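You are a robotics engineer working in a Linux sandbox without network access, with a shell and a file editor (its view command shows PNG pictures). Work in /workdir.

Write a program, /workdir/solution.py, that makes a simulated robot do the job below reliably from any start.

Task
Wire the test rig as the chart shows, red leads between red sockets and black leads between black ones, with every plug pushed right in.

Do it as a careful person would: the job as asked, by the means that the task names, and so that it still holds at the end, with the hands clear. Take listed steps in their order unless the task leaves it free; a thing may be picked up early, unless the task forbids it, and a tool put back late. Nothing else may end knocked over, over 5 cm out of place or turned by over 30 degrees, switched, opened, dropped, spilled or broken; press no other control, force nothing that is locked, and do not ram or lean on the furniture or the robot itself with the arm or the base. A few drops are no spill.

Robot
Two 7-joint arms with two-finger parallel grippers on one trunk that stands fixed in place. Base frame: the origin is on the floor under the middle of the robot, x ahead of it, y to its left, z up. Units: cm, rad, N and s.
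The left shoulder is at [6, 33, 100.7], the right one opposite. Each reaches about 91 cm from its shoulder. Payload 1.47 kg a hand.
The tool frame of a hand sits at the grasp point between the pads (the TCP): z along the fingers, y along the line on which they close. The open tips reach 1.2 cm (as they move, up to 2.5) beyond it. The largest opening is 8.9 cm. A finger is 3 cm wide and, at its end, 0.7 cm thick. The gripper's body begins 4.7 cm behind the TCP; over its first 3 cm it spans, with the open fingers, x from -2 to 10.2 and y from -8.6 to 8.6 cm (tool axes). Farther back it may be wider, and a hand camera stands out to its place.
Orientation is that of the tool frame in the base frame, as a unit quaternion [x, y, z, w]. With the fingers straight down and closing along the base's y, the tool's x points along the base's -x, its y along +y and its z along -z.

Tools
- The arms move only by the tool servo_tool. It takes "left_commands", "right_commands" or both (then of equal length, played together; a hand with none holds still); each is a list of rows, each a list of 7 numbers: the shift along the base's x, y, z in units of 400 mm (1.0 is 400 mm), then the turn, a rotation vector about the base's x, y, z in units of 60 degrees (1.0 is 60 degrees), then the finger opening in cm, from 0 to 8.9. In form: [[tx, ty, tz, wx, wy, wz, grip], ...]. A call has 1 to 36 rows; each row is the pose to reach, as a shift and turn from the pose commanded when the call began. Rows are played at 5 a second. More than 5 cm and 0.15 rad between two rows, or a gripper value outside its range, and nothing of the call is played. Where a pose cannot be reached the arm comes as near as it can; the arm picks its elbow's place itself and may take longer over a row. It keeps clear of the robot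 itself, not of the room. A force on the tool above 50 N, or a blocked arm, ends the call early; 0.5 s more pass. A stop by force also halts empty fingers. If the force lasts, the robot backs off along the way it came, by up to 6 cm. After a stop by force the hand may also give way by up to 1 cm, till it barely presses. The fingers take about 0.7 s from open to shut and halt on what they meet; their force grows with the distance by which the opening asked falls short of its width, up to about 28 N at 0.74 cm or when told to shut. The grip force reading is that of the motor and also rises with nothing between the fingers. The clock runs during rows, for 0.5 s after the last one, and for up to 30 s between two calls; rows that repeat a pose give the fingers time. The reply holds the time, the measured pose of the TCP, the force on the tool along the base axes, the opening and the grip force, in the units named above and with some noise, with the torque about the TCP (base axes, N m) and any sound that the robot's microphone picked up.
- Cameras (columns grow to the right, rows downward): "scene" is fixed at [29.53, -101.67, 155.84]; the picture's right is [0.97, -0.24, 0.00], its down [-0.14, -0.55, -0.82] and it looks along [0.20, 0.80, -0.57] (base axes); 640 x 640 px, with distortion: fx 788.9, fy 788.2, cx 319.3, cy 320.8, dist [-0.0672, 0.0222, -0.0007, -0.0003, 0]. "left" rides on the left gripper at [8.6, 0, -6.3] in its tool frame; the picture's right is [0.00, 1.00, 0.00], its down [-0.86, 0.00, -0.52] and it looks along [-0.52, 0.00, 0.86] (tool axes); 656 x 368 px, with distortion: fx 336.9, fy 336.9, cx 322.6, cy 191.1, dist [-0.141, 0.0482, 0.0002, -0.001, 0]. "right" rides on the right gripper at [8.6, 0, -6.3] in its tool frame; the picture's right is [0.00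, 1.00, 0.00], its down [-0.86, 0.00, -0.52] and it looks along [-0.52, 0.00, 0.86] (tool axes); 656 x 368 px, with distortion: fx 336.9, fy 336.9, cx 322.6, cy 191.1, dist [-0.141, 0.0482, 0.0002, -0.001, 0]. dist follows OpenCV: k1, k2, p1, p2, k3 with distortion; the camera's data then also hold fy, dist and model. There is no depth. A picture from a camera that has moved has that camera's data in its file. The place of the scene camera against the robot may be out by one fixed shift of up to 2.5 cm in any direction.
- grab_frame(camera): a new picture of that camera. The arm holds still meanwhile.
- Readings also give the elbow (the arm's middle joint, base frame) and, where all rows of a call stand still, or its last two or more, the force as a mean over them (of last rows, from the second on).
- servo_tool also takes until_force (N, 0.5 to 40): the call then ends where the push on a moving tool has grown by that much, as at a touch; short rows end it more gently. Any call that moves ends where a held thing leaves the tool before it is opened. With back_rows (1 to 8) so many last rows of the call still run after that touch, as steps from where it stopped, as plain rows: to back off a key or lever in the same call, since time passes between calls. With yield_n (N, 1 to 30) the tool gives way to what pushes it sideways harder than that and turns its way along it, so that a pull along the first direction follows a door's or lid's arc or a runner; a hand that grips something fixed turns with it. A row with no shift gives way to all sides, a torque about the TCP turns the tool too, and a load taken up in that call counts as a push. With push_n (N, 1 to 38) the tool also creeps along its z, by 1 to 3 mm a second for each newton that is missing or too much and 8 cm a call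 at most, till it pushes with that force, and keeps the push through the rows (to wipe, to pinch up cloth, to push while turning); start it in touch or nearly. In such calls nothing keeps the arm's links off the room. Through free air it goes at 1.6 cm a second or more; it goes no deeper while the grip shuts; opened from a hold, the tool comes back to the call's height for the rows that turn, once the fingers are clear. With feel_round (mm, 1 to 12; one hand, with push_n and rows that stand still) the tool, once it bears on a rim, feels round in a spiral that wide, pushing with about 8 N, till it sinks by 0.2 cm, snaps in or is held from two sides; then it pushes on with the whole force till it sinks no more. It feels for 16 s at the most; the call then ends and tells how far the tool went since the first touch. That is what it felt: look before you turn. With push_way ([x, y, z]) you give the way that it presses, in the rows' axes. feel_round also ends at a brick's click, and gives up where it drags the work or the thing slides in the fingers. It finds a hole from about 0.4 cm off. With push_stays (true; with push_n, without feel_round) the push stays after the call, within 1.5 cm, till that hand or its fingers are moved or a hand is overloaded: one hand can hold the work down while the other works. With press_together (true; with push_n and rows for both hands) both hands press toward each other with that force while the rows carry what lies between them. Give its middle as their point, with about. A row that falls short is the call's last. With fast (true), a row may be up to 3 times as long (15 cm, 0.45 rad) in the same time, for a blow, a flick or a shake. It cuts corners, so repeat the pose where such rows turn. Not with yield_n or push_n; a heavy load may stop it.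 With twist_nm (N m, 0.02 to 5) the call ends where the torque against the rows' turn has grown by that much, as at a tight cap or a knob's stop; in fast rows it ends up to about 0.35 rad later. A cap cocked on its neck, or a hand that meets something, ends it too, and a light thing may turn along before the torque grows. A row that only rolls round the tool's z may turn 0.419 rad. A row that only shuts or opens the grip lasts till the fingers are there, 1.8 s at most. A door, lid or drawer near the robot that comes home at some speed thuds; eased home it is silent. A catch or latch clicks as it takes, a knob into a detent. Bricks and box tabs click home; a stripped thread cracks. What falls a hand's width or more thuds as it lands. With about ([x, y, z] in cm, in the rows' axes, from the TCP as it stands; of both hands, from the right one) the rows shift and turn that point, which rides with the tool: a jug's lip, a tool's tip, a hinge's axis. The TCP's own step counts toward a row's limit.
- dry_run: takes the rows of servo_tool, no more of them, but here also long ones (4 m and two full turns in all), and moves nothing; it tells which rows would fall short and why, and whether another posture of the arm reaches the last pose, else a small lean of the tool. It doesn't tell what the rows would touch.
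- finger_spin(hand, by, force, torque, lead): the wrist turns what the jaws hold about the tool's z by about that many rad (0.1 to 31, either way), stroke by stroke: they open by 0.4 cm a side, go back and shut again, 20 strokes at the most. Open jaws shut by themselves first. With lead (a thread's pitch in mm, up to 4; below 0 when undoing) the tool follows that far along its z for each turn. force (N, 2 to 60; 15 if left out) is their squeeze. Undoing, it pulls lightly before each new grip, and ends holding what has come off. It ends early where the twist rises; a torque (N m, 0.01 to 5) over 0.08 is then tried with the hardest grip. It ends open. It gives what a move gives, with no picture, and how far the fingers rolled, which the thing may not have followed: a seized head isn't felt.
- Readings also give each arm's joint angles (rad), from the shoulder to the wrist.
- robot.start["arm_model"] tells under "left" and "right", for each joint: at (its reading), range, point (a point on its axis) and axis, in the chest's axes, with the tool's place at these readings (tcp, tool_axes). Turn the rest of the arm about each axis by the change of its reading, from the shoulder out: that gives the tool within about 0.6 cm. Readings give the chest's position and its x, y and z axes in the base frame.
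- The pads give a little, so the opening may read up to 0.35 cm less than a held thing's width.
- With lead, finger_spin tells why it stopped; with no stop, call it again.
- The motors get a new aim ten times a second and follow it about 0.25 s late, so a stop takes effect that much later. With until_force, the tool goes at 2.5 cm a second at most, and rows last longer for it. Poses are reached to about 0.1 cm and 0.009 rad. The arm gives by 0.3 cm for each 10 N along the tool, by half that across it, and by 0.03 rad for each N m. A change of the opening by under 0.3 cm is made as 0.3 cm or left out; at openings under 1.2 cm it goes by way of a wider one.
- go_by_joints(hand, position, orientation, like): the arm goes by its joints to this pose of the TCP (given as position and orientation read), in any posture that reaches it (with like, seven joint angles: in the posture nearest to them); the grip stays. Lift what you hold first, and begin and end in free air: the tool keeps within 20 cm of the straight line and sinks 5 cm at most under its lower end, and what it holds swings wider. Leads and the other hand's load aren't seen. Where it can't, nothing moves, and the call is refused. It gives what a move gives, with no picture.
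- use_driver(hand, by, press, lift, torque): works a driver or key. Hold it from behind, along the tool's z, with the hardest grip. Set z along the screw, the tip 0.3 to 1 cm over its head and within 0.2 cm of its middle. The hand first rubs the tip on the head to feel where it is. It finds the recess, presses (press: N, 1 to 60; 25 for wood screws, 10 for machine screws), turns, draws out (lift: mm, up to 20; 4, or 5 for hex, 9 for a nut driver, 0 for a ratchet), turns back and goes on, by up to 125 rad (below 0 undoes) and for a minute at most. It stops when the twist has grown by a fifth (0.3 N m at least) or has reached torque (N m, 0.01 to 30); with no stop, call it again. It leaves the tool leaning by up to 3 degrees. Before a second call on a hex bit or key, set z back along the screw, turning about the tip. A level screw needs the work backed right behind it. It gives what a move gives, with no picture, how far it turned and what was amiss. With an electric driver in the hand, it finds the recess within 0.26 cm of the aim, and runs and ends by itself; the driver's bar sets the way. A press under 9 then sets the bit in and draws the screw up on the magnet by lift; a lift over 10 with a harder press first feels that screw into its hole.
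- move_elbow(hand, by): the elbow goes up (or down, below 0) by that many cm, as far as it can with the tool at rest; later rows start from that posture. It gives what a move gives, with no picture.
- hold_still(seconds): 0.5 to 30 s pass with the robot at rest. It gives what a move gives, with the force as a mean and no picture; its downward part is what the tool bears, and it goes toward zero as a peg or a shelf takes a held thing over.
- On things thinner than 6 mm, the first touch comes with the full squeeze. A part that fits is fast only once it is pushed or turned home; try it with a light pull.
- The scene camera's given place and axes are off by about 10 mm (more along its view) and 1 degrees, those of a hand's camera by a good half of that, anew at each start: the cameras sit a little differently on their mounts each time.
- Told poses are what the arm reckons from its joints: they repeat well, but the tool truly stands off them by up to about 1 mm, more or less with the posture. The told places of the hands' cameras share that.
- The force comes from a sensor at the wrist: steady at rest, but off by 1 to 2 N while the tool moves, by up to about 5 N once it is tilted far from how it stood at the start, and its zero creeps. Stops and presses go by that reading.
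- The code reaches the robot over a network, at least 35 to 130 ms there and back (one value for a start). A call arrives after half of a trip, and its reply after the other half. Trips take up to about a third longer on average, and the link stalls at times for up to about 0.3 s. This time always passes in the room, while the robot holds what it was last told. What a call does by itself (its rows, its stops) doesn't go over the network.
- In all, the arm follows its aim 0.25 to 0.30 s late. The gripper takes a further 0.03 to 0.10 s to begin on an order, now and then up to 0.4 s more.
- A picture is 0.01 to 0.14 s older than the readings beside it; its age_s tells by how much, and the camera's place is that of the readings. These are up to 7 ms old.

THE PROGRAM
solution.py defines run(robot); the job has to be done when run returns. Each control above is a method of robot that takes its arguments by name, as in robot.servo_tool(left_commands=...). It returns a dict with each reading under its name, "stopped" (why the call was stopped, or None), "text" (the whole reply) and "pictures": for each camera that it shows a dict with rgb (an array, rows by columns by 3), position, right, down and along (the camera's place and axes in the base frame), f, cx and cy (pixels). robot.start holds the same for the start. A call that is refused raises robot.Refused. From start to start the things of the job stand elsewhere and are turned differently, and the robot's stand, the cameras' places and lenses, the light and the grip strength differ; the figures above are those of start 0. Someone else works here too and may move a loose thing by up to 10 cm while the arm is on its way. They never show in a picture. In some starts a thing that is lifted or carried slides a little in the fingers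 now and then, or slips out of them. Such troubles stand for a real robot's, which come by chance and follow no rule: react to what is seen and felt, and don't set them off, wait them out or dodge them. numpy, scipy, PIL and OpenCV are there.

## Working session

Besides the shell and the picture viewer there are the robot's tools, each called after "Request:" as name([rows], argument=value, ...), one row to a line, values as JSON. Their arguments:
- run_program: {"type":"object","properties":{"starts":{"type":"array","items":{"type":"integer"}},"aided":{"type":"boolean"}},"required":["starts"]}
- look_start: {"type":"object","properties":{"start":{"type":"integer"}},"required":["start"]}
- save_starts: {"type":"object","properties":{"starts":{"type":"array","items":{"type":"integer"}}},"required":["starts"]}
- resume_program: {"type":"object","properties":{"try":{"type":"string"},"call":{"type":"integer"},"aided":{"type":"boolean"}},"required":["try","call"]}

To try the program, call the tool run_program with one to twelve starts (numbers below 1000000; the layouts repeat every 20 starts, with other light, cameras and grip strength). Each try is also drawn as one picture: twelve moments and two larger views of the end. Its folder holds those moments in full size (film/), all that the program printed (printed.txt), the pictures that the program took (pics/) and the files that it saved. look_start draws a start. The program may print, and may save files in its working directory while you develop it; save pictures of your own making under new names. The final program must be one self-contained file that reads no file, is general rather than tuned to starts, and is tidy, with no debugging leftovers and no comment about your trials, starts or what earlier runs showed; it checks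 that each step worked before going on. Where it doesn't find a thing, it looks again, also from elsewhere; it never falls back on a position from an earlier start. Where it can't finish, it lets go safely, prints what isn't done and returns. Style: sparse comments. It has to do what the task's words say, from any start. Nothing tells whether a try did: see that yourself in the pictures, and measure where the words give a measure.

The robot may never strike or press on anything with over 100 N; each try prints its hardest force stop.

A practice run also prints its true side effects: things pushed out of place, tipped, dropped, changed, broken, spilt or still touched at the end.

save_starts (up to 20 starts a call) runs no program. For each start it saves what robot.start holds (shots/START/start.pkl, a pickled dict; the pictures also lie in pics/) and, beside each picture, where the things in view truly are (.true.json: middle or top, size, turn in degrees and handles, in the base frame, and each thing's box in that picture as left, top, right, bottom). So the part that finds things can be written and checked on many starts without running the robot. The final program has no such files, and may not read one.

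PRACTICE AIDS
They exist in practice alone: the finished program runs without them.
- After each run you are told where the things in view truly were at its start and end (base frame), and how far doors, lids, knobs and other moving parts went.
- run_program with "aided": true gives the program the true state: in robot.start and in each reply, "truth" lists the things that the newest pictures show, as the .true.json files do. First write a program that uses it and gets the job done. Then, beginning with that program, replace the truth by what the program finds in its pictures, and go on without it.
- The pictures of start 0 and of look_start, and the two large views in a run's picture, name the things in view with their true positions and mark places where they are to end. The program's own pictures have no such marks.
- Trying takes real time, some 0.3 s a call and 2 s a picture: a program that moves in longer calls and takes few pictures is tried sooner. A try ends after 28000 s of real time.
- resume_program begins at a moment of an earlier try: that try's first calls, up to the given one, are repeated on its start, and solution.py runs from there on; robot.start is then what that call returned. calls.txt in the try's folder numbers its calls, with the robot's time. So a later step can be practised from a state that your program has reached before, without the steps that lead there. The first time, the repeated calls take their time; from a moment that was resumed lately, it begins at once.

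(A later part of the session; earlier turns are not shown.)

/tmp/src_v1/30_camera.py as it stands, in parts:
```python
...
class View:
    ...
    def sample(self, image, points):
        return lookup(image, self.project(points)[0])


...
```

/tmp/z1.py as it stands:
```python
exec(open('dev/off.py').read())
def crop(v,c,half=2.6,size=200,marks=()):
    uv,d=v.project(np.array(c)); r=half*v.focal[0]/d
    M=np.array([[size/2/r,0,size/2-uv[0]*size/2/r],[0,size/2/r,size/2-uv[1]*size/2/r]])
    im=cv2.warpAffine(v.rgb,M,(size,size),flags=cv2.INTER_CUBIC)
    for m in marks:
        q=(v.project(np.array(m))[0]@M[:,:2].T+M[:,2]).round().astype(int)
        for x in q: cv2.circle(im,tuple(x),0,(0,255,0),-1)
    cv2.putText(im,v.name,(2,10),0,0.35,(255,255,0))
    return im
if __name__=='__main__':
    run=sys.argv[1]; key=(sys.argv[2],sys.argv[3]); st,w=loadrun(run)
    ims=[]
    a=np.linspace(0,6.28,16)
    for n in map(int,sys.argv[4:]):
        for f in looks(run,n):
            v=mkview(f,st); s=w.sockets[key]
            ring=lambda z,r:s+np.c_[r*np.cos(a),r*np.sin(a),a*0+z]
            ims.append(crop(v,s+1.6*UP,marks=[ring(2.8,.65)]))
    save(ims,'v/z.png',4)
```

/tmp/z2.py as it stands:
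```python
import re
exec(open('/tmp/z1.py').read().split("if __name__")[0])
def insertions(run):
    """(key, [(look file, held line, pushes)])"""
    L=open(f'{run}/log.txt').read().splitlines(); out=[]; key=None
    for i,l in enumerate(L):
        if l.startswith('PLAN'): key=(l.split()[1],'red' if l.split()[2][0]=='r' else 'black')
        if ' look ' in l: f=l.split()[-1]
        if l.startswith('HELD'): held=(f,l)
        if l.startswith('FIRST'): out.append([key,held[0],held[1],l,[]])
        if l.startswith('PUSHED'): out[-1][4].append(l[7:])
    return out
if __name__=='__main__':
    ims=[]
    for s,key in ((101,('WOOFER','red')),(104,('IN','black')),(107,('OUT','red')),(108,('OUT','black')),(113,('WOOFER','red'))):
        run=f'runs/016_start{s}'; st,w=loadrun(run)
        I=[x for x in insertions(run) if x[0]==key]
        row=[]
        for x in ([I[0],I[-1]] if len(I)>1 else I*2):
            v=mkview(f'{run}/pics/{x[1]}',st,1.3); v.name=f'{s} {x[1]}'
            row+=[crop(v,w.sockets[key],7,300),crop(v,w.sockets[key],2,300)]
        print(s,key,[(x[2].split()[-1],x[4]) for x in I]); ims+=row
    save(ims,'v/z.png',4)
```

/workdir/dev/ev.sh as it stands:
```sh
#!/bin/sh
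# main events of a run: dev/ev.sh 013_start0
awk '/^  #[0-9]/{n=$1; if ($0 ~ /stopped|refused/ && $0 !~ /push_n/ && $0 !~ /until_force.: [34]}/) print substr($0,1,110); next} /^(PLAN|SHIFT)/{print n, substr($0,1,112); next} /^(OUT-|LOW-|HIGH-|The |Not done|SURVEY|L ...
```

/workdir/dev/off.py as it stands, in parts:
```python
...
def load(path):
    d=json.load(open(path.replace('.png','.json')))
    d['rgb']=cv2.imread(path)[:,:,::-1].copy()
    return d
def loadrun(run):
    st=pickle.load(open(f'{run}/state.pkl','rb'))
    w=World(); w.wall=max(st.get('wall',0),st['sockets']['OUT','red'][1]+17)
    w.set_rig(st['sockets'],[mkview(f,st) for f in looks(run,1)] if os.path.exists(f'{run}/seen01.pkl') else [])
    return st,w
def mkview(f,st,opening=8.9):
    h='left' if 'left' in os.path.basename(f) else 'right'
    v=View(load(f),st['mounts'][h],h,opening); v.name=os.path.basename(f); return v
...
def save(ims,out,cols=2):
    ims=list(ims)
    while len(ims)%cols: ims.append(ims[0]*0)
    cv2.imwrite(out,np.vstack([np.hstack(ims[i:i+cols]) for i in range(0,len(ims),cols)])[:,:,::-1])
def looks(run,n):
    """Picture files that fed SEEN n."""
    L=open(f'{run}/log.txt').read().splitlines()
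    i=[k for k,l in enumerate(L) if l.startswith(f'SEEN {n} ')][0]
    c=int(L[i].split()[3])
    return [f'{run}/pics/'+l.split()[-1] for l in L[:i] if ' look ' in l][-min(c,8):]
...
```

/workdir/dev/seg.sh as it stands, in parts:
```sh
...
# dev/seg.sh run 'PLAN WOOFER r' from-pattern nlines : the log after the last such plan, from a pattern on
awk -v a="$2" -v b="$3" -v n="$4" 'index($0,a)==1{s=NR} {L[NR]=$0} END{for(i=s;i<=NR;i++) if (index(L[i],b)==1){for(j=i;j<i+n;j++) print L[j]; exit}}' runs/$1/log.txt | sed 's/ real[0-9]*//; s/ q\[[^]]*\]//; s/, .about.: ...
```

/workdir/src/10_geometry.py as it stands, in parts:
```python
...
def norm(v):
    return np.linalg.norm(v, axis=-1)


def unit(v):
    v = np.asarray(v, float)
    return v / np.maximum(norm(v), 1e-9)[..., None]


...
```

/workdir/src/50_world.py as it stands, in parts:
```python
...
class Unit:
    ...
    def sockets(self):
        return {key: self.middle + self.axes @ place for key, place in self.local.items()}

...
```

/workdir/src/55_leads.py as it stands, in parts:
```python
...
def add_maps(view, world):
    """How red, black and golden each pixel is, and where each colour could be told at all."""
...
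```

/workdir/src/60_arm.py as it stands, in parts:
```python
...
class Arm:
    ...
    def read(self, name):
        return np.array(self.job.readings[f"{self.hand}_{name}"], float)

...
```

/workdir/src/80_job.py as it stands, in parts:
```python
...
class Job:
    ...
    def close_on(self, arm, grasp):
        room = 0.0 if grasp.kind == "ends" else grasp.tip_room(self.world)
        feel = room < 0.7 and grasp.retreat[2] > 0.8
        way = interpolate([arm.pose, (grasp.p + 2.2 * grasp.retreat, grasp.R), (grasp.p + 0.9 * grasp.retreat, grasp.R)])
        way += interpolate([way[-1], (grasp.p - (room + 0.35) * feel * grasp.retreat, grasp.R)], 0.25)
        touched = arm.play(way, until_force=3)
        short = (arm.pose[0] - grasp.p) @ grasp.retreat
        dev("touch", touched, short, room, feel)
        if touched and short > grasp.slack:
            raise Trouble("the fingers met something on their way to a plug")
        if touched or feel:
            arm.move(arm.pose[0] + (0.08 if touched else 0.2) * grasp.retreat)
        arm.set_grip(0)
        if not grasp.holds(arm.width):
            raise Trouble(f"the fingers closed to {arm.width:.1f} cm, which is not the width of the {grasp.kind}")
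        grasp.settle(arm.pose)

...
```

```bash
cd /workdir && cat > /tmp/z4.py <<'E'
exec(open('/tmp/z2.py').read().split("if __name__=='__main__':\n    ims")[0])
ims=[]
for run in sorted(glob.glob('runs/016_start*')):
    st,w=loadrun(run); s=run[-3:]
    for x in insertions(run):
        if len(x[4])==1 and 'True' in x[4][0]: continue
        v=mkview(f'{run}/pics/{x[1]}',st,1.3); v.name=f'{s} {x[0][0]} {x[0][1][0]} {x[1][:3]}'
        ims.append(crop(v,w.sockets[x[0]]+1.5*UP,7,250))
        print(v.name,x[2][5:],x[3],x[4])
save(ims,'v/z.png',6)
E
python3 /tmp/z4.py | sed 's/  */ /g'
```

```text
101 WOOFER r 201 [ 0.02 -0.08 0.13] [-1. -0. 0.05] 0.04 [0.89 0.74 0.74] [-0.33 -0.47 0. ] 0.52 FIRST [0.02 0.02 0.11] ['1.79 False', '1.97 False', '2.72 False']
101 WOOFER r 218 [-0.01 0.02 0.02] [-1. -0. -0.06] 0.01 [1.02 0.85 0.9 ] [0.2 0.5 0. ] 0.54 FIRST [-0.05 -0.05 -1. ] ['1.64 False']
101 WOOFER r 258 [-0.03 -0.04 -0.06] [-0.96 -0. 0.3 ] 0.01 [0.71 0.81 0.42] [-0.08 0.08 0. ] 0.95 FIRST [-0.02 -0.03 -0.38] ['1.33 False', '1.90 True']
101 WOOFER b 335 [0.02 0.06 0.16] [-1. 0. 0.04] 0.05 [1.02 0.81 0.84] [-0.02 0. 0. ] 1.1 FIRST [-0.04 0.03 -0.24] ['1.47 False', '2.04 True']
103 WOOFER r 243 [-0.03 0. -0.04] [-0.98 -0. 0.18] 0.0 [0.89 0.71 0.7 ] [ 0.1 -0.03 0. ] 0.21 FIRST [0.01 0.06 0.27] ['1.48 False', '1.57 False', '2.33 False']
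103 WOOFER r 260 [0.02 0. 0.02] [-0.97 -0. 0.23] 0.0 [0.92 0.8 0.69] [0.08 0. 0. ] 0.62 FIRST [ 0.06 0.08 -0.32] ['0.70 False']
103 WOOFER r 266 [-0.1 0.02 0.04] [-0.99 -0. 0.16] 0.07 [0.93 0.73 0.73] [ 0.05 -0.03 0. ] 0.6 FIRST [ 0.04 0.05 -0.45] ['0.85 False', '1.77 False', '2.69 False']
104 TWEETER r 050 [0.01 0.04 0.03] [-0.99 -0. 0.17] 0.01 [0.91 0.75 0.79] [-0.12 0.25 0. ] 1.23 FIRST [-0.01 0.09 -0.35] ['1.62 False', '2.37 True']
104 IN b 503 [-0.04 -0.04 0.04] [-0.99 -0. 0.14] 0.04 [0.68 0.64 0.76] [ 0.58 -0.32 0. ] 0.6 FIRST [-0.03 0.06 -0.23] ['1.58 False', '1.74 False', '2.69 True']
106 OUT r 512 [-0.02 0.04 0.25] [-1. -0. -0.07] 0.09 [0.99 0.69 0.8 ] [-0.03 -0.02 0. ] 0.8 FIRST [-0.08 0.01 -0.49] ['1.42 False', '1.60 False', '2.77 False']
107 OUT r 534 [0.08 0.02 0.11] [-0.98 -0. 0.18] 0.0 [0.71 0.76 0.45] [0.08 0.03 0. ] 0.97 FIRST [ 0.06 0.01 -0.44] ['1.51 False', '1.66 False', '2.79 True']
108 HIGH b 417 [ 0.04 -0.02 0.15] [-0.99 -0. 0.14] 0.04 [0.55 0.66 0.62] [0.45 0.53 0. ] 0.44 FIRST [-0.08 -0.09 -0.27] ['1.21 False', '2.08 True']
112 HIGH b 331 [-0.12 -0.02 -0.11] [-0.99 -0. 0.16] 0.02 [0.91 0.77 0.74] [-0.08 0.1 0. ] 1.08 FIRST [-0.11 0.09 -0.23] ['1.77 False', '1.89 False', '2.55 False']
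112 HIGH b 345 [0.12 0. 0.33] [-1. -0. 0.09] 0.07 [0.99 0.77 0.82] [-0.08 0.1 0. ] 1.05 FIRST [ 0.03 -0.01 -0.94] ['2.34 False', '2.25 False', '2.38 False']
112 HIGH b 359 [-0.05 0. -0.04] [-1. -0. 0.08] 0.01 [0.93 0.68 0.73] [0.05 0.05 0. ] 0.54 FIRST [-0.01 -0.03 -1.01] ['2.51 False', '2.58 False', '2.69 False']
112 HIGH b 413 [ 0.09 -0.1 0.14] [-1. -0. 0.08] 0.01 [1.02 0.79 0.8 ] [0.2 0.13 0. ] 1.37 FIRST [ 0.03 -0.04 -0.58] ['1.49 False', '1.60 False', '1.65 False']
112 HIGH b 427 [0.02 0.02 0.08] [-1. -0. 0.06] 0.02 [1.01 0.8 0.82] [ 0.23 -0.47 0. ] 0.46 FIRST [-0.04 -0.03 -0.21] ['0.45 False']
112 HIGH b 437 [ 0.01 -0.02 0.05] [-0.95 -0. -0.32] 0.01 [1.03 0.63 0.92] [0.55 0.4 0. ] 0.37 FIRST [-1.06 -0.52 0.89] []
112 HIGH b 478 [0.12 0. 0.25] [-1. -0. 0.06] 0.03 [0.98 0.81 0.87] [ 0.1 -0.35 0. ] 0.5 FIRST [-0.05 -0.05 0.08] ['1.16 False', '1.74 True']
112 IN r 728 [0.09 0. 0.1 ] [-0.96 -0. 0.28] 0.0 [0.94 0.82 0.77] [-0.2 -0.02 0. ] 0.96 FIRST [ 0.1 -0.02 -0.71] ['1.58 False', '2.07 True']
112 OUT r 768 [0.06 0. 0.13] [-1. -0. 0.07] 0.02 [0.97 0.77 0.77] [-0.25 0.07 0. ] 0.87 FIRST [ 0.16 0.03 -0.73] ['1.59 False', '2.12 True']
113 WOOFER r 133 [-0.03 -0.02 -0.02] [-0.99 -0. 0.17] 0.01 [0.91 0.82 0.68] [ 0. -0.6 0. ] 0.48 FIRST [-0. 0.03 -0.67] ['1.65 False', '1.86 False', '2.15 False']
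113 WOOFER r 148 [ 0.03 -0.02 0.11] [-0.99 -0. 0.14] 0.03 [0.88 0.8 0.71] [ 0.58 -0.05 0. ] 0.3 FIRST [ 0.01 -0.12 -1.1 ] ['2.14 False', '2.29 False', '2.76 False']
113 LOW b 275 [ 0.08 -0.02 0.13] [-0.99 0. 0.17] 0.01 [0.94 0.82 0.62] [ 0.25 -0.6 0. ] 0.76 FIRST [-0.01 0.01 -0.15] ['0.21 False']
113 HIGH b 313 [ 0.04 -0.02 0.08] [-1. -0. 0.08] 0.01 [0.94 0.88 0.8 ] [ 0.55 -0.32 0. ] 0.39 FIRST [-0.11 0.04 -0.41] ['1.62 False', '1.91 True']
```

View /workdir/v/z.png

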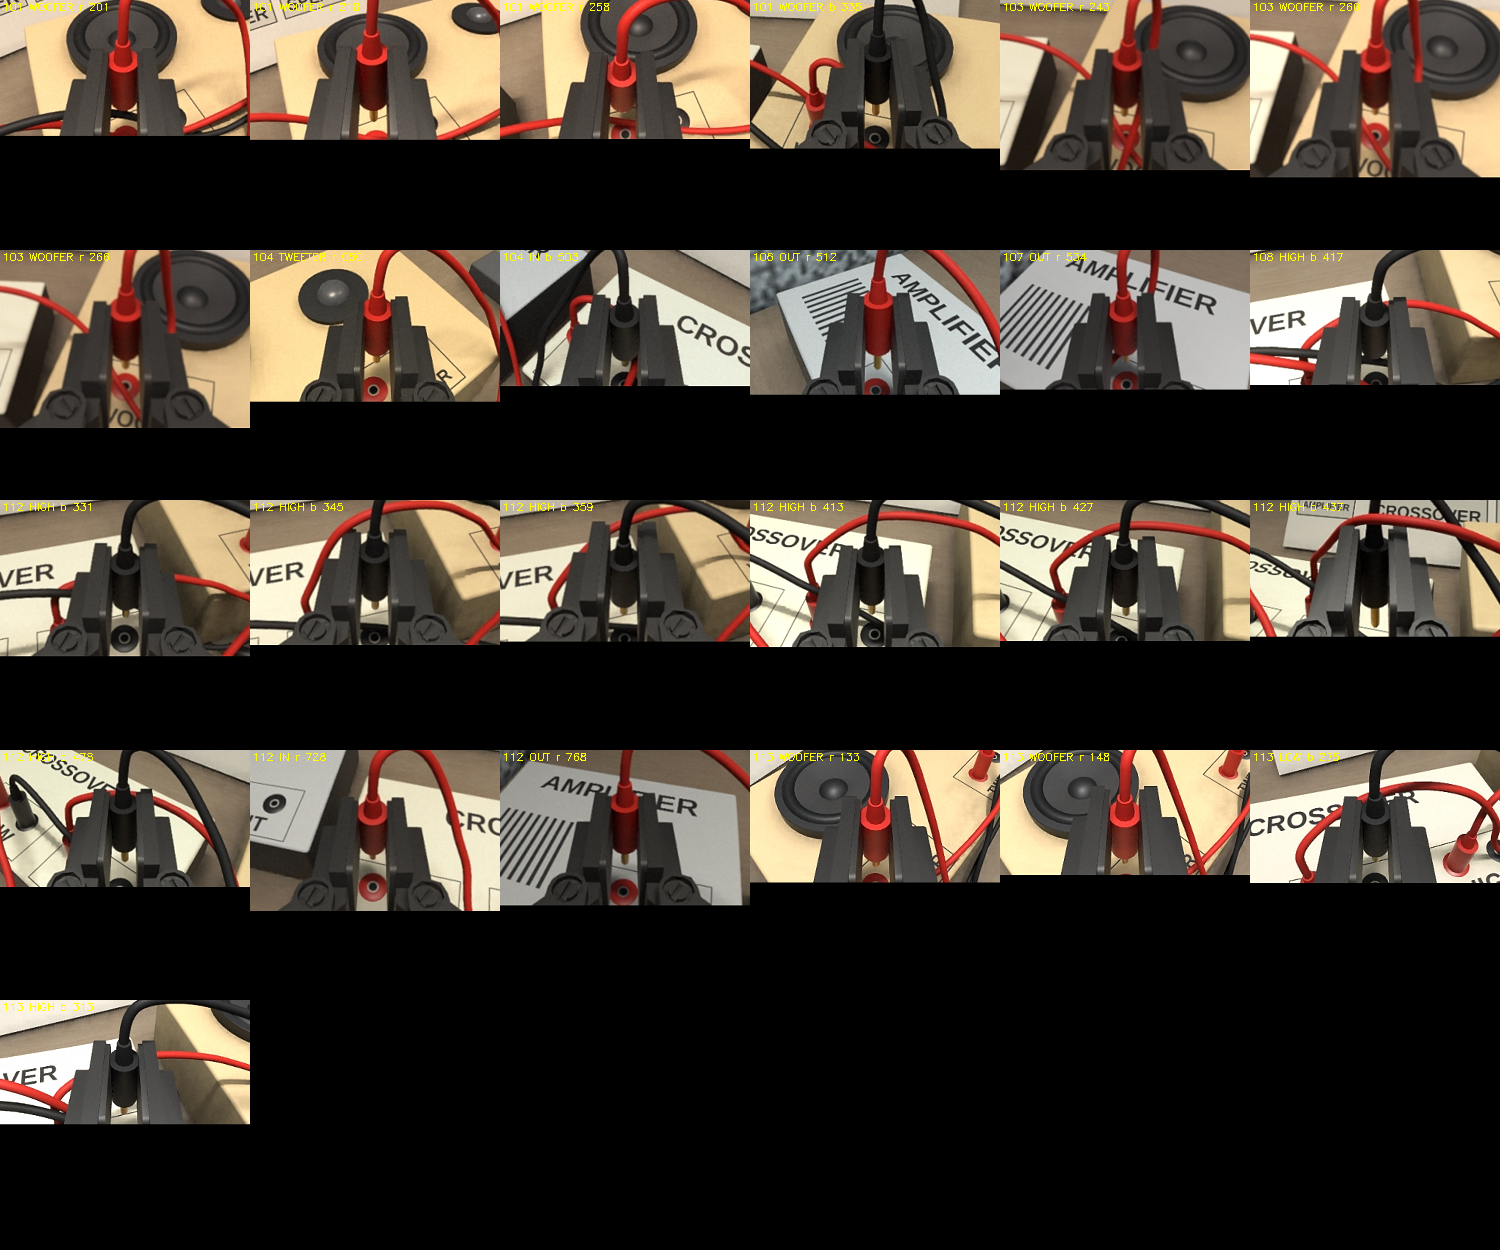

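```bash
cd /workdir && cat src/57_pairing.py
```

```text
def support(views, world, colour, path):
    """The share of a cord's path that the views bear out, of what they can see of it."""
    seen = np.array([visibility(view, world, colour, path) for view in views])
    value = np.array([view.sample(view.cord_map[colour], path) for view in views])
    clear = seen.sum(0) > 1.5
    return float(np.mean((seen * value).sum(0)[clear] / seen.sum(0)[clear] > 0.3)) if clear.sum() > 3 else 1.0


def best_pairs(ends, weights):
    """The pairing of some of the ends with the greatest total weight."""
    if len(ends) < 2:
        return 0.0, []
    first, rest = ends[0], ends[1:]
    best = best_pairs(rest, weights)
    for other in rest:
        weight = weights.get(frozenset((first, other)), 0)
        if weight > 0:
            total, pairs = best_pairs([end for end in rest if end is not other], weights)
            if total + weight > best[0]:
                best = (total + weight, pairs + [(first, other)])
    return best


def lies_over(views, world, red, black):
    """Where two cords cross on the bench: above 0 if the red one is on top, below 0 if the black one is."""
    fine = [np.array([np.interp(np.arange(0, len(cord) - 1, 0.125), np.arange(len(cord)), column)
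                      for column in cord.T]).T for cord in (red, black)]
    gaps = cKDTree(fine[1][:, :2]).query(fine[0][:, :2])[0]
    votes = 0
    for i in np.flatnonzero((gaps < 0.15) & (gaps == ndimage.minimum_filter1d(gaps, 25))):
        piece = fine[0][max(i - 14, 0):i + 15]
        side = unit(np.cross(piece[-1] - piece[0], UP))
        band = piece[:, None] + np.linspace(-0.35, 0.35, 7)[:, None] * side
        dips = []
        for view in views:
            if visibility(view, world, "red", piece).min() > 0.9:
                rgb = view.sample(view.rgb, band).astype(float)
                glow = (rgb[..., 0] - rgb[..., 1]).max(1)
                dips.append(glow.min() / max(np.percentile(glow, 70), 1))
        if dips:
            dev("crossing", piece[len(piece) // 2], np.array(dips))
            votes += 1 if np.median(dips) > 0.6 else -1
    return votes


class Leads:
    """What is known of the plugs of one colour, and of which two share a cord."""

    def __init__(self, colour, world):
        self.colour, self.world = colour, world
        self.loose, self.seated = [], {}

    def open_ends(self):
        return [plug for port, plug in self.seated.items() if PARTNER[port] not in self.seated]

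    def free_leads(self):
        """The plugs of each lead that has no end in a socket."""
        groups = []
        for plug in self.loose:
            if plug.mate is None:
                groups.append([plug])
            elif plug.mate.port is None and [plug.mate, plug] not in groups:
                groups.append([plug, plug.mate])
        return groups

    def seat(self, plug, port):
        self.loose.remove(plug)
        plug.port, plug.cord, self.seated[port] = port, None, plug
        self.world.filled.add((port, self.colour))

    def unseat(self, plug):
        self.world.filled.remove((plug.port, self.colour))
        del self.seated[plug.port]
        plug.port = None
        self.loose.append(plug)

    def in_sight(self, views, point):
        return sum(visibility(view, self.world, self.colour, point[None])[0] for view in views) > 1.5

    def is_empty(self, views, socket):
        """Whether at least two slanting views agree that no plug stands in a socket."""
        barrel = socket + np.outer([1.8, 2.2, 2.6], UP)
        values = [view.sample(view.plug_map[self.colour], barrel).mean() for view in views
                  if unit(view.p - socket)[2] < 0.9 and norm(view.p - socket) < 48
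                  and view.sample(view.free, barrel).min() > 0.99]
        return len(values) >= 2 and max(values) < 0.2

    def update(self, views):
        for port, plug in list(self.seated.items()):
            socket = self.world.sockets[port, self.colour]
            plug.centre, plug.axis = socket + BARREL_L / 2 * UP, -UP
            if self.is_empty(views, socket):
                print(f"The {self.colour} plug is no longer in {port}.")
                self.unseat(plug)
        most = len(PORTS) + 3 - len(self.seated)
        fresh = [plug for plug in find_plugs(views, self.world, self.colour) if plug.score > 0.55][:most]
        kept = []
        for old in self.loose:
            same = [new for new in fresh if norm(new.centre - old.centre) < 1.2 and new.axis @ old.axis > 0.85]
            sight = sum(visibility(view, self.world, self.colour, np.array([old.tail, old.tip])).min() > 0.9
                        and norm(view.p - old.centre) < 46 for view in views)
            if same:
                fresh.remove(same[0])
                if sight >= 2 or same[0].score > old.score:
                    old.centre, old.axis, old.score = same[0].centre, same[0].axis, same[0].score
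            if same or sight < 2:
                kept.append(old)
        self.loose = sorted(kept + fresh, key=lambda plug: -plug.score)[:most]
        self.pair(views, fresh)
        for a, b in CHART:
            if a in self.seated and b in self.seated:
                self.follow_arch(views, self.seated[a], self.seated[b])

    def follow_arch(self, views, a, b):
        """Trace the cord of a finished lead, from both ends where it can't be followed all the way."""
        ends = [end for end in (a, b) if self.in_sight(views, end.tail)]
        if all(end.cord is not None and support(views, self.world, self.colour, end.cord) > 0.8 for end in ends):
            return
        for end in ends:
            other = b if end is a else a
            arrivals, end.cord = trace(views, self.world, end, [other] + self.loose)
            dev("arch", end, other, arrivals)
            if other in arrivals:
                end.cord, other.cord = arrivals[other][1], arrivals[other][1][::-1]
                return

    def pair(self, views, fresh):
        ends = self.open_ends() + self.loose
        weights, cords = {}, {}
        for a, b in itertools.combinations(ends, 2):
            gap = norm(a.tail - b.tail)
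            if gap < CORD_LENGTH + 3 and not (a.port and b.port):
                weight = sum(np.clip((plug.score - 0.65) * 5, -0.6, 0.4) for plug in (a, b))
                weight += 0.8 * (gap < 6.5 and a.axis @ b.axis > 0.8) + 0.5 * (a.mate is b) * min(a.surety, 4)
                weights[frozenset((a, b))] = weight + 0.6 * (b in fresh and a.mate is not None and a.mate not in ends)
        for plug in ends:
            if plug.cord is not None and plug.mate in ends and support(views, self.world, self.colour, plug.cord) > 0.8:
                continue
            if not self.in_sight(views, plug.tail):
                continue
            arrivals, cords[plug] = trace(views, self.world, plug, [end for end in ends if end is not plug])
            for end, (fit, path) in arrivals.items():
                if fit > 0.12 and frozenset((plug, end)) in weights:
                    weights[frozenset((plug, end))] += 1.5 + 3 * fit
                    cords[plug, end] = path
        total, pairs = best_pairs(ends, weights)
        for plug in ends:
            plug.mate, plug.surety, plug.cord = None, 0.0, cords.get(plug, plug.cord)
        for a, b in pairs:
            a.mate, b.mate = b, a
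            a.surety = b.surety = total - best_pairs(ends, {**weights, frozenset((a, b)): 0})[0]
            for one, other in ((a, b), (b, a)):
                if (one, other) in cords:
                    one.cord, other.cord = cords[one, other], cords[one, other][::-1]
        self.loose = [plug for plug in self.loose if plug.mate is not None or plug.score > 0.66]


# ---------------------------------------------------------------- the held plug

def fit_held(view, pose, centre, axis):
    """The held plug's centre and axis in the tool frame, from the edges seen between the fingers.

    Its distance from the camera can't be seen and is kept. Also returns how clear the edges were.
    """
    p, R = pose
    image = np.log(cv2.GaussianBlur(view.rgb.astype(np.float32), (0, 0), 0.6) + 12)
    eye, side = (view.p - p) @ R, np.eye(3)[1]
    tip = centre + axis * (BARREL_L / 2 + PIN_L)
    ray = unit(tip - eye)
    down = np.cross(ray, side)

    def edges(shift, tilt, lateral):
        a = turn(tilt[:, None] * side) @ axis
        c = tip + shift[:, None] * down + lateral[:, None] * side - a * (BARREL_L / 2 + PIN_L)
        near = np.cross(a, side)

        def contrast(along, rims, across_way):
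            """Rims are (toward the camera, sideways); across_way is (down, sideways) for each."""
            rims, across_way = np.array(rims), np.array(across_way)
            points = (c + along * a)[:, None] + rims[:, :1] * near[:, None] + rims[:, 1:] * side
            gap = 0.045 * (across_way[:, :1] * down + across_way[:, 1:] * side)
            lower, upper = (view.project(p + (points + way * gap) @ R.T)[0] for way in (1, -1))
            return ((lookup(image, lower) - lookup(image, upper)) * view.inside(lower, 0)[..., None]).mean(1)

        def arc(radius, angles):
            return ([[radius * np.cos(t), radius * np.sin(t)] for t in angles],
                    [[np.cos(t), 0.85 * np.sin(t)] for t in angles])

        front = contrast(BARREL_L / 2, *arc(BARREL_R, (-0.9, -0.7, -0.5, 0.5, 0.7, 0.9)))
        rear = contrast(-BARREL_L / 2, *arc(BARREL_R, (-0.7, -0.45, -0.2, 0, 0.2, 0.45, 0.7)))
        pin = contrast(BARREL_L / 2 + PIN_L - 0.1, *arc(PIN_R - 0.03, (-1.5, -0.9, -0.3, 0.3, 0.9, 1.5)))
        clear = np.sqrt(1.2 * np.tanh(np.maximum(np.c_[front[:, 1:].mean(1), -rear[:, 0], pin[:, 2]], 0) / 1.2))
        # The barrel's side is smooth, so an edge across it speaks against the pose.
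        rough = np.max([np.abs(contrast(along, *arc(BARREL_R, (-0.4, 0, 0.4)))).max(1)
                        for along in np.arange(-1.1, 1.15, 0.14)], 0)
        return clear.sum(1) - 1.5 * rough - 0.8 * tilt ** 2 - 0.15 * shift ** 2 - 2 * lateral ** 2, c, a, clear

    best = np.zeros(3)
    for spans, counts in (((1.4, 0.45, 0.12), (95, 31, 3)), ((0.05, 0.04, 0.08), (9, 9, 9))):
        grid = np.meshgrid(*[middle + np.linspace(-s, s, n) for middle, s, n in zip(best, spans, counts)])
        grid = np.array([g.ravel() for g in grid])
        score, centres, axes, clear = edges(*grid)
        i = int(score.argmax())
        best = grid[:, i]
    return centres[i], axes[i], clear[i]


def find_hole(view, socket, reach=0.6):
    """The socket's hole, a dark spot in a bright ring, near where it should be; and how clear it is."""
    level = np.log(view.rgb[..., 1].astype(np.float32) + 12)
    grid = level_grid(-reach, reach, -reach, reach, 0, 0.025).reshape(-1, 3) + socket
    spokes = np.array([heading(t) for t in np.arange(12) * np.pi / 6])
    hole, ring, cap = (view.sample(level, grid[:, None] + r * spokes) for r in (0.1, 0.28, 0.48))
    score = np.sort(ring - 0.7 * hole - 0.3 * cap, 1)[:, :9].mean(1)
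    return grid[score.argmax()], float(score.max())
```

```bash
cd /workdir && for s in 100 101 103 104 106 107 108 109 110 111 112 113; do echo "== $s"; awk '/^  #[0-9]/{n=$1} /^(OUT-|LOW-|HIGH-|The |Not done)/{print n, $0}' runs/016_start$s/log.txt | cut -c1-100 | sed 's/the force on the tool.*//; s/the fingers //; s/which is not the width of the //; s/a plug //' | tr '\n' ';' ; echo; done
```

```text
== 100
#122 HIGH-TWEETER, black: the other end of a black lead was not found;#130 HIGH-TWEETER, black: the other end of a black lead was not found;#382 LOW-WOOFER, black: closed to 0.0 cm, ends;#496 LOW-WOOFER, black: the other end of a black lead was not found;#504 LOW-WOOFER, black: the other end of a black lead was not found;#526 LOW-WOOFER, black: the other end of a black lead was not found;
== 101
#191 LOW-WOOFER, red: slipped out of the fingers;#396 OUT-IN, black: closed to 0.0 cm, ends;#484 OUT-IN, red: is no longer where it was seen;#510 OUT-IN, red: the arm has no way from to its socket;
== 103
#65 HIGH-TWEETER, red: closed to 0.0 cm, ends;#95 HIGH-TWEETER, red: could not be carried to its socket (stopped in row 3 (right hand): the;#134 HIGH-TWEETER, red: the other end of a red lead was not found;#142 HIGH-TWEETER, red: the other end of a red lead was not found;#251 LOW-WOOFER, red: did not go home;#480 OUT-IN, red: the arm has no way from to its socket;#508 OUT-IN, red: the arm has no way from to its socket;
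== 104
#227 HIGH-TWEETER, black: closed to 0.0 cm, barrel;
== 106
#284 HIGH-TWEETER, black: is no longer where it was seen;#306 HIGH-TWEETER, black: closed to 0.0 cm, ends;#354 HIGH-TWEETER, black: met something on their way to a plug;#402 OUT-IN, red: the arm found no way to a plug;#479 OUT-IN, red: slipped out of the fingers;#490 OUT-IN, red: the other end of a red lead was not found;#498 OUT-IN, red: the other end of a red lead was not found;#506 OUT-IN, red: the other end of a red lead was not found;#514 OUT-IN, red: the other end of a red lead was not found;#541 OUT-IN, red: the arm has no way from to its socket;#595 OUT-IN, black: closed to 0.0 cm, barrel;#643 OUT-IN, black: is no longer where it was seen;
== 107
#191 HIGH-TWEETER, black: the other end of a black lead was not found;#199 HIGH-TWEETER, black: the other end of a black lead was not found;#221 HIGH-TWEETER, black: the other end of a black lead was not found;#414 OUT-IN, red: the arm has no way from to its socket;
== 108
#197 HIGH-TWEETER, black: met something on their way to a plug;#215 HIGH-TWEETER, black: met something on their way to a plug;#503 OUT-IN, black: the arm has no way from to its socket;#586 OUT-IN, black: the arm has no way from to its socket;
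== 109
#125 LOW-WOOFER, black: the other end of a black lead was not found;#161 LOW-WOOFER, black: the other end of a black lead was not found;#491 The black plug is no longer in HIGH.;#500 HIGH-TWEETER, black: is no longer where it was seen;#522 HIGH-TWEETER, black: is no longer where it was seen;#563 HIGH-TWEETER, black: is no longer where it was seen;#626 HIGH-TWEETER, black: the other end of a black lead was not found;#644 HIGH-TWEETER, black: is no longer where it was seen;#861 HIGH-TWEETER, black: the other end of a black lead was not found;#918 OUT-IN, black: closed to 0.0 cm, ends;#931 OUT-IN, black: the arm found no way to a plug;#1024 Not done: the black lead from HIGH to TWEETER.;
== 110
#265 HIGH-TWEETER, black: the arm has no way from to its socket;#371 OUT-IN, red: the arm has no way from to its socket;
== 111
#339 OUT-IN, red: is no longer where it was seen;#360 OUT-IN, red: closed to 0.0 cm, ends;#423 OUT-IN, black: the arm has no way from to its socket;
== 112
#337 HIGH-TWEETER, black: did not go home;#401 HIGH-TWEETER, black: did not go home;#483 HIGH-TWEETER, black: is no longer where it was seen;#505 HIGH-TWEETER, black: is no longer where it was seen;#518 HIGH-TWEETER, black: the other end of a black lead was not found;#526 HIGH-TWEETER, black: the other end of a black lead was not found;#535 HIGH-TWEETER, black: the arm found no way to a plug;#557 HIGH-TWEETER, black: the other end of a black lead was not found;#581 HIGH-TWEETER, black: closed to 0.9 cm, barrel;#603 HIGH-TWEETER, black: closed to 0.0 cm, barrel;#730 OUT-IN, black: the arm found no way to a plug;#740 OUT-IN, black: the arm found no way to a plug;
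== 113
#318 HIGH-TWEETER, black: could not be carried to its socket (stopped in row 7 (right hand): ;#382 HIGH-TWEETER, black: could not be carried to its socket (stopped in row 8 (right hand): ;#431 OUT-IN, red: the arm found no way to a plug;#595 OUT-IN, black: no way was found to take a plug;#603 OUT-IN, black: no way was found to take a plug;#611 OUT-IN, black: no way was found to take a plug;#619 OUT-IN, black: no way was found to take a plug;#627 OUT-IN, black: no way was found to take a plug;#635 OUT-IN, black: no way was found to take a plug;#643 OUT-IN, black: no way was found to take a plug;#651 OUT-IN, black: no way was found to take a plug;#659 OUT-IN, black: no way was found to take a plug;#667 OUT-IN, black: no way was found to take a plug;#675 OUT-IN, black: no way was found to take a plug;#701 Not done: the black lead from OUT to IN.;
```

```bash
cd /workdir && sh dev/ev.sh 016_start109 | cut -c1-150 | sed 's/retreat.*//; s/  */ /g' | sed -n '12,60p'
```

```text
#244 LAY [ 27.96 -15.64 77.23]
[#262 seen 10] #262 PLAN TWEETER b[ 24.4 -19.67 74.63][-1. -0.06 0.01]0.91 right cost 4.33 grasp 0.66 barrel 
[#295 seen 11] #295 PLAN IN r[29.35 28.77 74.75][-0.29 0.96 0.03]0.83 right cost 5.02 grasp 0.66 barrel 
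[#328 seen 12] #328 PLAN OUT r[25.44 28.55 74.73][-0.58 0.81 -0.01]0.95 right cost 5.53 grasp 0.00 barrel 
[#364 seen 13] #364 SHIFT r[36.82 1.5 74.8 ][ 0.01 1. -0.09]0.88 left cost 0.82 grasp 0.70 ends 
#374 LAY [30.82 10.61 78.53]
[#392 seen 14] #392 SHIFT r[32.16 7.72 74.75][ 0.34 0.94 -0.01]0.84 left cost 1.11 grasp 1.00 ends 
#403 LAY [31.23 -5.79 78.44]
[#424 seen 15] #424 PLAN WOOFER r[30.58 -5.44 74.8 ][0.45 0.89 0.01]0.89 left cost 3.45 grasp 1.79 barrel 
[#459 seen 16] #459 PLAN LOW r[29.37 -5.12 74.89][-0.71 0.7 -0.1 ]0.96 right cost 1.63 grasp 0.00 barrel 
#491 The black plug is no longer in HIGH.
[#491 seen 17] #491 PLAN HIGH b[43.09 -3.54 81.29][-0. -0. -1.]0.82 left cost 5.99 grasp 3.88 barrel 
#500 HIGH-TWEETER, black: a plug is no longer where it was seen
[#512 seen 18] #512 PLAN HIGH b[43.09 -3.54 81.29][-0. -0. -1.]0.82 left cost 5.03 grasp 2.91 barrel 
#522 HIGH-TWEETER, black: a plug is no longer where it was seen
[#534 seen 19] #534 SHIFT b[43.09 -3.54 81.29][-0. -0. -1.]0.82 right cost 2.58 grasp 2.46 cord 
#539 LAY [ 30.55 -21.07 77.3 ]
 #540 servo right n5 {'until_force': 6} t1394.4 real2534 p[39.75, -12.42, 90.77] F[2.0, 3.6, -2.8] w0.29 q[ 0
[#554 seen 20] #554 PLAN HIGH b[43.09 -3.54 81.29][-0. -0. -1.]0.82 left cost 4.00 grasp 2.62 barrel 
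#563 HIGH-TWEETER, black: a plug is no longer where it was seen
[#577 seen 21] #577 SHIFT b[43.09 -3.54 81.29][-0. -0. -1.]0.82 right cost 2.93 grasp 2.59 cord 
#585 LAY [ 31.29 -12.06 77.29]
 #586 servo right n5 {'until_force': 6} t1525.0 real2722 p[40.19, -8.23, 86.66] F[2.2, 4.3, -1.5] w0.29 q[ 1.
[#602 seen 22] #602 SHIFT b[43.09 -3.54 81.29][-0. -0. -1.]0.82 right cost 2.95 grasp 2.76 cord 
#609 LAY [33.66 -6.83 77.28]
 #610 servo right n6 {'until_force': 6} t1606.9 real2865 p[39.86, -9.35, 87.1] F[1.9, 4.7, -1.1] w0.29 q[ 1.2
[#626 seen 23] #626 HIGH-TWEETER, black: the other end of a black lead was not found
[#634 seen 24] #634 PLAN HIGH b[43.09 -3.54 81.29][-0. -0. -1.]0.82 left cost 7.08 grasp 4.15 barrel 
#644 HIGH-TWEETER, black: a plug is no longer where it was seen
[#656 seen 25] #656 SHIFT b[43.09 -3.54 81.29][-0. -0. -1.]0.82 right cost 3.01 grasp 2.91 cord 
#662 LAY [ 34.73 -12.06 77.27]
 #663 servo right n6 {'until_force': 6} t1772.4 real3107 p[39.8, -9.9, 87.25] F[1.6, 4.8, -1.1] w0.32 q[ 0.92
[#678 seen 26] #678 SHIFT b[43.09 -3.54 81.29][-0. -0. -1.]0.82 right cost 3.01 grasp 2.91 cord 
#683 LAY [ 34.77 -12.06 77.25]
 #684 servo right n6 {'until_force': 6} t1848.6 real3230 p[39.79, -9.83, 87.81] F[1.8, 5.1, -1.3] w0.29 q[ 1.
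[#699 seen 27] #699 SHIFT b[43.09 -3.54 81.29][-0. -0. -1.]0.82 left cost 3.32 grasp 2.54 cord 
#708 LAY [ 33.27 -12.64 77.35]
 #709 servo left n5 {'until_force': 6} t1929.1 real3348 p[39.95, -11.73, 88.8] F[0.6, 2.7, -2.0] w0.29 q[ 1.7
[#724 seen 28] #724 SHIFT b[43.09 -3.54 81.29][-0. -0. -1.]0.82 left cost 5.15 grasp 3.86 cord 
#730 LAY [ 35.53 -12.52 77.28]
 #733 servo left n5 {'until_force': 6} t2012.0 real3485 p[36.17, -15.49, 94.93] F[2.8, -4.2, -2.3] w0.32 q[ 0
[#747 seen 29] #747 SHIFT b[43.09 -3.54 81.29][-0. -0. -1.]0.82 left cost 4.64 grasp 3.64 cord 
#752 LAY [ 35.55 -12.54 77.27]
 #755 servo left n5 {'until_force': 6} t2087.3 real3615 p[35.97, -14.09, 80.43] F[2.0, -3.0, 1.4] w0.29 q[ 1.
[#769 seen 30] #769 SHIFT b[43.09 -3.54 81.29][-0. -0. -1.]0.82 left cost 4.99 grasp 3.91 cord 
#776 LAY [ 35.53 -12.51 77.06]
 #778 servo left n4 {'until_force': 6} t2157.5 real3724 p[36.33, -16.02, 79.12] F[1.5, -2.0, 0.8] w0.29 q[ 1.
[#792 seen 31] #792 SHIFT b[43.09 -3.54 81.29][-0. -0. -1.]0.82 left cost 4.98 grasp 3.91 cord 
#799 LAY [ 35.54 -12.53 77.13]
```

```bash
cd /workdir && cat > /tmp/z5.py <<'E'
exec(open('/tmp/z1.py').read().split("if __name__")[0])
run='runs/016_start109'; st,w=loadrun(run); s=w.sockets['HIGH','black']; ims=[]
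for n in (17,18):
  for f in looks(run,n):
    v=mkview(f,st); add_maps(v,w); barrel=s+np.outer([1.8,2.2,2.6],UP)
    print(v.name,unit(v.p-s)[2],norm(v.p-s),v.sample(v.free,barrel).min(),v.sample(v.plug_map['black'],barrel),v.sample(v.open_map['black'],barrel))
    ims.append(crop(v,s+1.6*UP,6,250,marks=[barrel]))
save(ims,'v/z.png',4)
E
python3 /tmp/z5.py
```

```text
534_right.png 0.8316144907323362 37.07371359802267 1.0 [0.28 0.   0.  ] [1. 1. 1.]
536_right.png 0.9645550692499191 31.689370773096506 1.0 [0. 0. 0.] [1. 1. 1.]
538_right.png 0.9415618645778313 32.41928379245557 1.0 [1.   1.   0.97] [1. 1. 1.]
540_right.png 0.8092378137463679 37.92177929049604 1.0 [0.32 0.   0.  ] [1. 1. 1.]
556_right.png 0.7736570050018036 39.61584622605878 1.0 [0.85 0.04 0.  ] [1. 1. 1.]
558_right.png 0.8876582294004337 34.40371152956912 1.0 [0.99 0.96 0.88] [1. 1. 1.]
560_right.png 0.9895036977554218 30.85123059641487 1.0 [0.74 0.82 0.74] [1. 1. 1.]
562_right.png 0.8438503787918449 36.40036162252013 1.0 [0.28 0.   0.  ] [1. 1. 1.]
```

View /workdir/v/z.png

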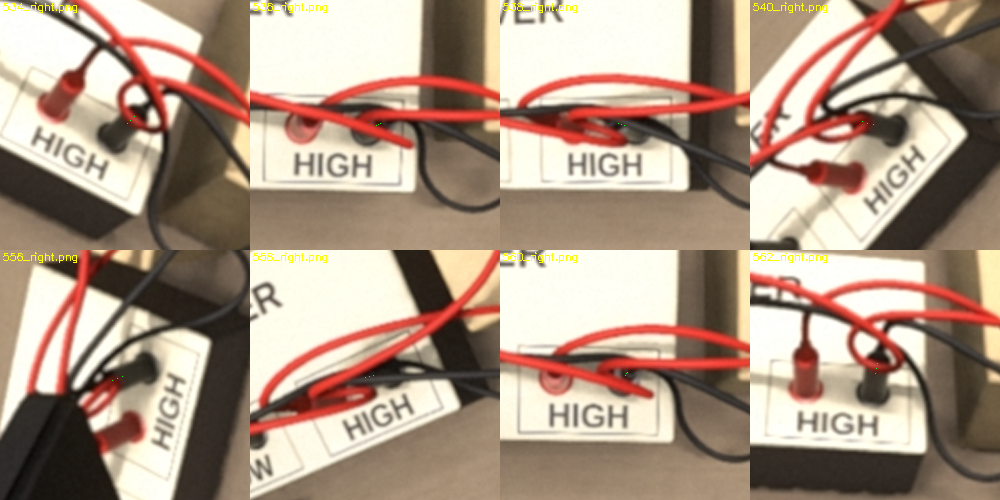

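```bash
cd /workdir && python3 -c "
import json,glob
for f in sorted(glob.glob('shots/0/pics/*.true.json')):
    d=json.load(open(f)); L=d['things'] if 'things' in d else d; print(f,list(d)[:5],len(L),[t['name'][:9] for t in L])
"; sh dev/ev.sh 016_start113 | cut -c1-150 | sed 's/retreat.*//; s/  */ /g' | sed -n '14,42p'; grep -A8 "^SEEN 21 " runs/016_start113/log.txt | cut -c1-150
```

```text
shots/0/pics/000_left.true.json ['time_s', 'things'] 16 ['red test ', 'red banan', 'red banan', 'black tes', 'black ban', 'black ban', 'red test ', 'red banan', 'red banan', 'black tes', 'black ban', 'black ban', 'red test ', 'red banan', 'red banan', 'black tes']
shots/0/pics/000_right.true.json ['time_s', 'things'] 16 ['red test ', 'red banan', 'red banan', 'black tes', 'black ban', 'black ban', 'red test ', 'red banan', 'red banan', 'black tes', 'black ban', 'black ban', 'red test ', 'red banan', 'red banan', 'black tes']
shots/0/pics/000_scene.true.json ['time_s', 'things'] 16 ['red test ', 'red banan', 'red banan', 'black tes', 'black ban', 'black ban', 'red test ', 'red banan', 'red banan', 'black tes', 'black ban', 'black ban', 'red test ', 'red banan', 'red banan', 'black tes']
#240 PUSHED 0.21 False
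[#258 seen 7] #258 PLAN HIGH b[ 36.21 -11.86 74.82][-0.47 0.88 -0.08]0.93 right cost 3.73 grasp 1.46 barrel 
#276 PUSHED 1.62 False
[#294 seen 8] #294 PLAN TWEETER b[39.32 -7.63 75.11][-0.01 0.96 -0.29]0.84 right cost 5.97 grasp 1.56 barrel 
 #310 servo right n7 {'until_force': 5.0} t819.1 real1899 p[35.65, -38.3, 88.79] F[1.1, 2.7, 0.0] w1.2 q[-0.0
#311 LAY [ 33.26 -10.75 77.57]
#318 HIGH-TWEETER, black: a plug could not be carried to its socket (stopped in row 7 (right hand): the force on the tool cha
[#329 seen 9] #329 SHIFT b[ 35.15 -14.85 74.71][-0.99 -0.14 -0.01]0.95 left cost 4.00 grasp 2.73 cord 
#338 LAY [ 30.05 -21.66 77.27]
 #343 servo left n10 {'until_force': 6} t911.8 real2125 p[30.29, -21.72, 79.4] F[2.4, 0.4, 2.4] w0.28 q[ 1.69
[#359 seen 10] #359 PLAN TWEETER b[ 26.99 -22.24 74.72][-0.61 -0.79 0.01]0.95 right cost 4.95 grasp 1.20 barrel 
 #372 servo right n8 {'until_force': 5.0} t980.4 real2256 p[37.71, -41.56, 88.86] F[0.6, 2.8, -0.2] w1.24 q[ 
#373 LAY [ 32.99 -12.06 77.84]
#382 HIGH-TWEETER, black: a plug could not be carried to its socket (stopped in row 8 (right hand): the force on the tool cha
[#393 seen 11] #393 PLAN TWEETER b[ 34.08 -15.06 75.4 ][ 0.25 0.89 -0.37]0.82 left cost 5.65 grasp 0.22 barrel 
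[#428 seen 12] #428 SHIFT r[28.79 38.67 74.8 ][ 0.23 0.97 -0.01]0.93 left cost 1.62 grasp 0.00 barrel 
 #431 go_by left n0 t1148.9 real2569 p[48.37, 38.34, 135.42] F[-0.5, 1.0, -0.4] w2.96 q[ 0.27 -0.7 -0.08 2
#431 OUT-IN, red: the arm found no way to a plug
[#440 seen 13] #440 SHIFT r[28.79 38.66 74.79][ 0.23 0.97 -0.01]0.92 left cost 2.08 grasp 0.80 ends 
#450 LAY [35.01 7.38 78.51]
[#467 seen 14] #467 PLAN IN r[36.68 7.3 74.85][ 0.99 0.12 -0.03]0.95 right cost 4.10 grasp 1.12 barrel 
[#505 seen 15] #505 PLAN OUT r[24.05 34.81 74.86][-0.87 0.48 -0.06]0.90 right cost 7.55 grasp 1.12 barrel 
[#543 seen 16] #543 SHIFT b[35.47 29.57 74.76][0.19 0.98 0.02]0.95 left cost 1.40 grasp 0.70 ends 
#552 LAY [29.64 36.62 78.51]
[#569 seen 17] #569 SHIFT b[31.43 33.87 74.74][0.48 0.88 0. ]0.89 left cost 1.85 grasp 0.70 ends 
#578 LAY [32.49 7.39 78.53]
[#595 seen 18] #595 OUT-IN, black: no way was found to take a plug
[#603 seen 19] #603 OUT-IN, black: no way was found to take a plug
[#611 seen 20] #611 OUT-IN, black: no way was found to take a plug
SEEN 21 views 4 bench 74.16
      0  b[30.32  9.9  74.75][-0.04  1.   -0.04]0.86 mate 1 3.0 cord 53 gap 13.8 
      1  b[32.29  7.62 74.68][ 0.42  0.91 -0.  ]0.82 mate 0 3.0 cord 50 gap 11.8 
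      2  b[47.81 15.09 79.86][-0.32 -0.58  0.75]0.64 mate 3 0.7 cord None gap -0.1 
      3  b[45.76 16.61 80.21][-0.34 -0.62  0.71]0.57 mate 2 0.7 cord None gap 0.3 
   option 12.52 IN b[47.81 15.09 79.86][-0.32 -0.58  0.75]0.64 None
   option 13.02 IN b[45.76 16.61 80.21][-0.34 -0.62  0.71]0.57 None
   option 13.72 OUT b[47.81 15.09 79.86][-0.32 -0.58  0.75]0.64 None
   option 14.22 OUT b[45.76 16.61 80.21][-0.34 -0.62  0.71]0.57 None
```

View /workdir/runs/016_start113/seen21.jpg

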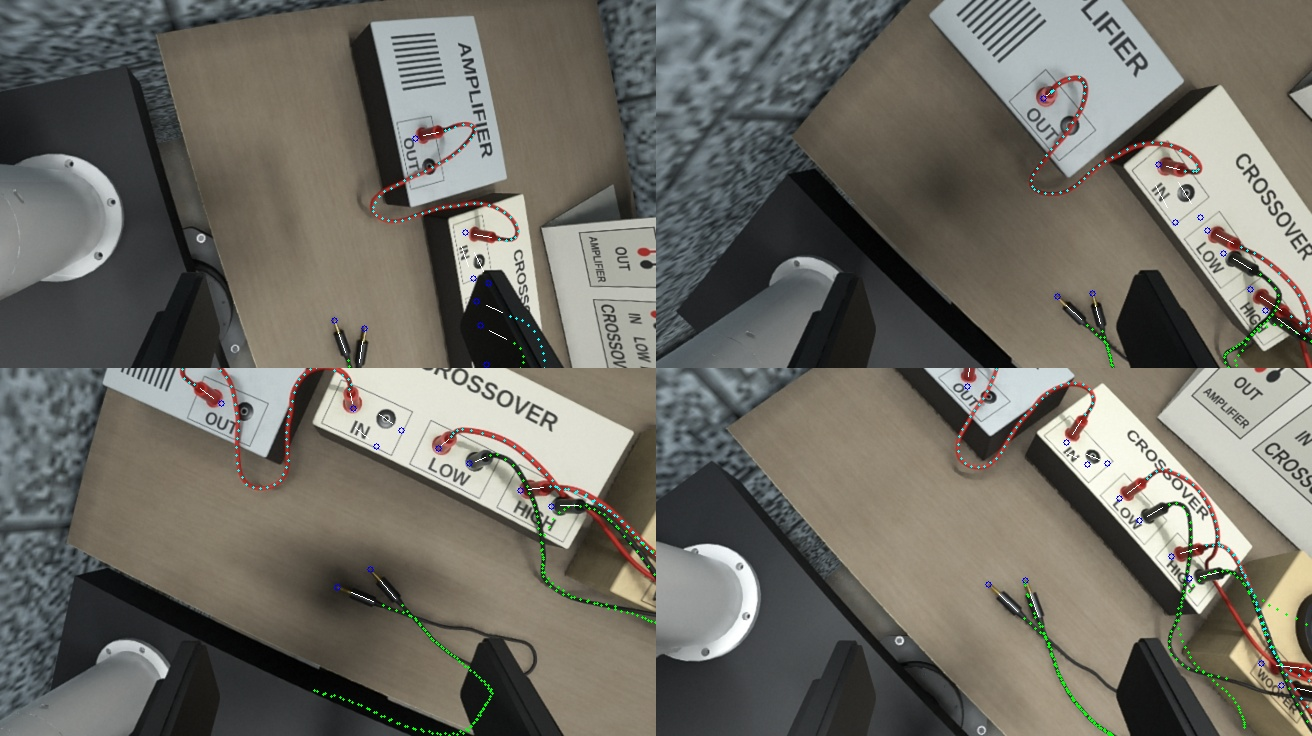

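```bash
cd /workdir && grep -h -B1 "the arm found no way" runs/016_start*/log.txt | grep -v "^--\|found no way" | sed 's/ real[0-9]*//' | cut -c1-250; echo; grep -h "refused" runs/016_start*/log.txt | cut -c1-200 | sed 's/[0-9.]\+/N/g' | sort | uniq -c; echo; grep "stopped" runs/016_start*/log.txt | grep -v "until_force\|push_n" | sed 's/ real[0-9]*//; s/ q\[[^]]*\]//; s/runs.016_start//; s/log.txt//' | cut -c1-220
```

```text
  #402 servo left n1  t917.1 p[44.04, 32.04, 136.78] F[-0.8, 0.2, -0.9] w2.95 q[-0.15 -0.8   0.09  2.05  0.14  0.86  0.72]   
  #931 servo left n1  t2601.4 p[21.75, 11.72, 100.59] F[-0.1, 0.3, 0.4] w4.15 q[ 0.25 -1.39  0.98  2.68  0.3   1.26  1.12]   
  #535 servo right n1  t1459.6 p[33.4, -26.49, 101.53] F[-0.1, 0.8, 0.6] w2.44 q[-0.28 -1.08  0.72  2.66  0.11  1.17  1.54]   
  #730 servo left n1  t2019.6 p[26.87, 11.57, 100.51] F[0.1, -0.5, -0.6] w4.19 q[ 0.17 -1.21  0.95  2.7   0.2   1.06  1.14]   
  #740 servo left n1  t2062.9 p[29.47, 25.84, 101.46] F[0.4, -0.6, -1.0] w1.88 q[-0.26 -1.29  0.74  2.7   0.23  1.31  1.45]   
  #431 go_by left n0  t1148.9 p[48.37, 38.34, 135.42] F[-0.5, 1.0, -0.4] w2.96 q[ 0.27 -0.7  -0.08  2.13 -1.09  0.86  0.9 ] dq 0.93 stopped (left hand): the arm was blocked (forearm on something outside); the commanded pose is now the measure ['the l


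103/:HIGH-TWEETER, red: a plug could not be carried to its socket (stopped in row 3 (right hand): the held thing left the tool; the commanded pose is now the measured one)
113/:HIGH-TWEETER, black: a plug could not be carried to its socket (stopped in row 7 (right hand): the force on the tool changed by as much as was asked; the commanded pose now lies on the row's line, as far along as th
113/:HIGH-TWEETER, black: a plug could not be carried to its socket (stopped in row 8 (right hand): the force on the tool changed by as much as was asked; the commanded pose now lies on the row's line, as far along as th
113/:  #431 go_by left n0  t1148.9 p[48.37, 38.34, 135.42] F[-0.5, 1.0, -0.4] w2.96 dq 0.93 stopped (left hand): the arm was blocked (forearm on something outside); the commanded pose is now the measure ['the left forear
```

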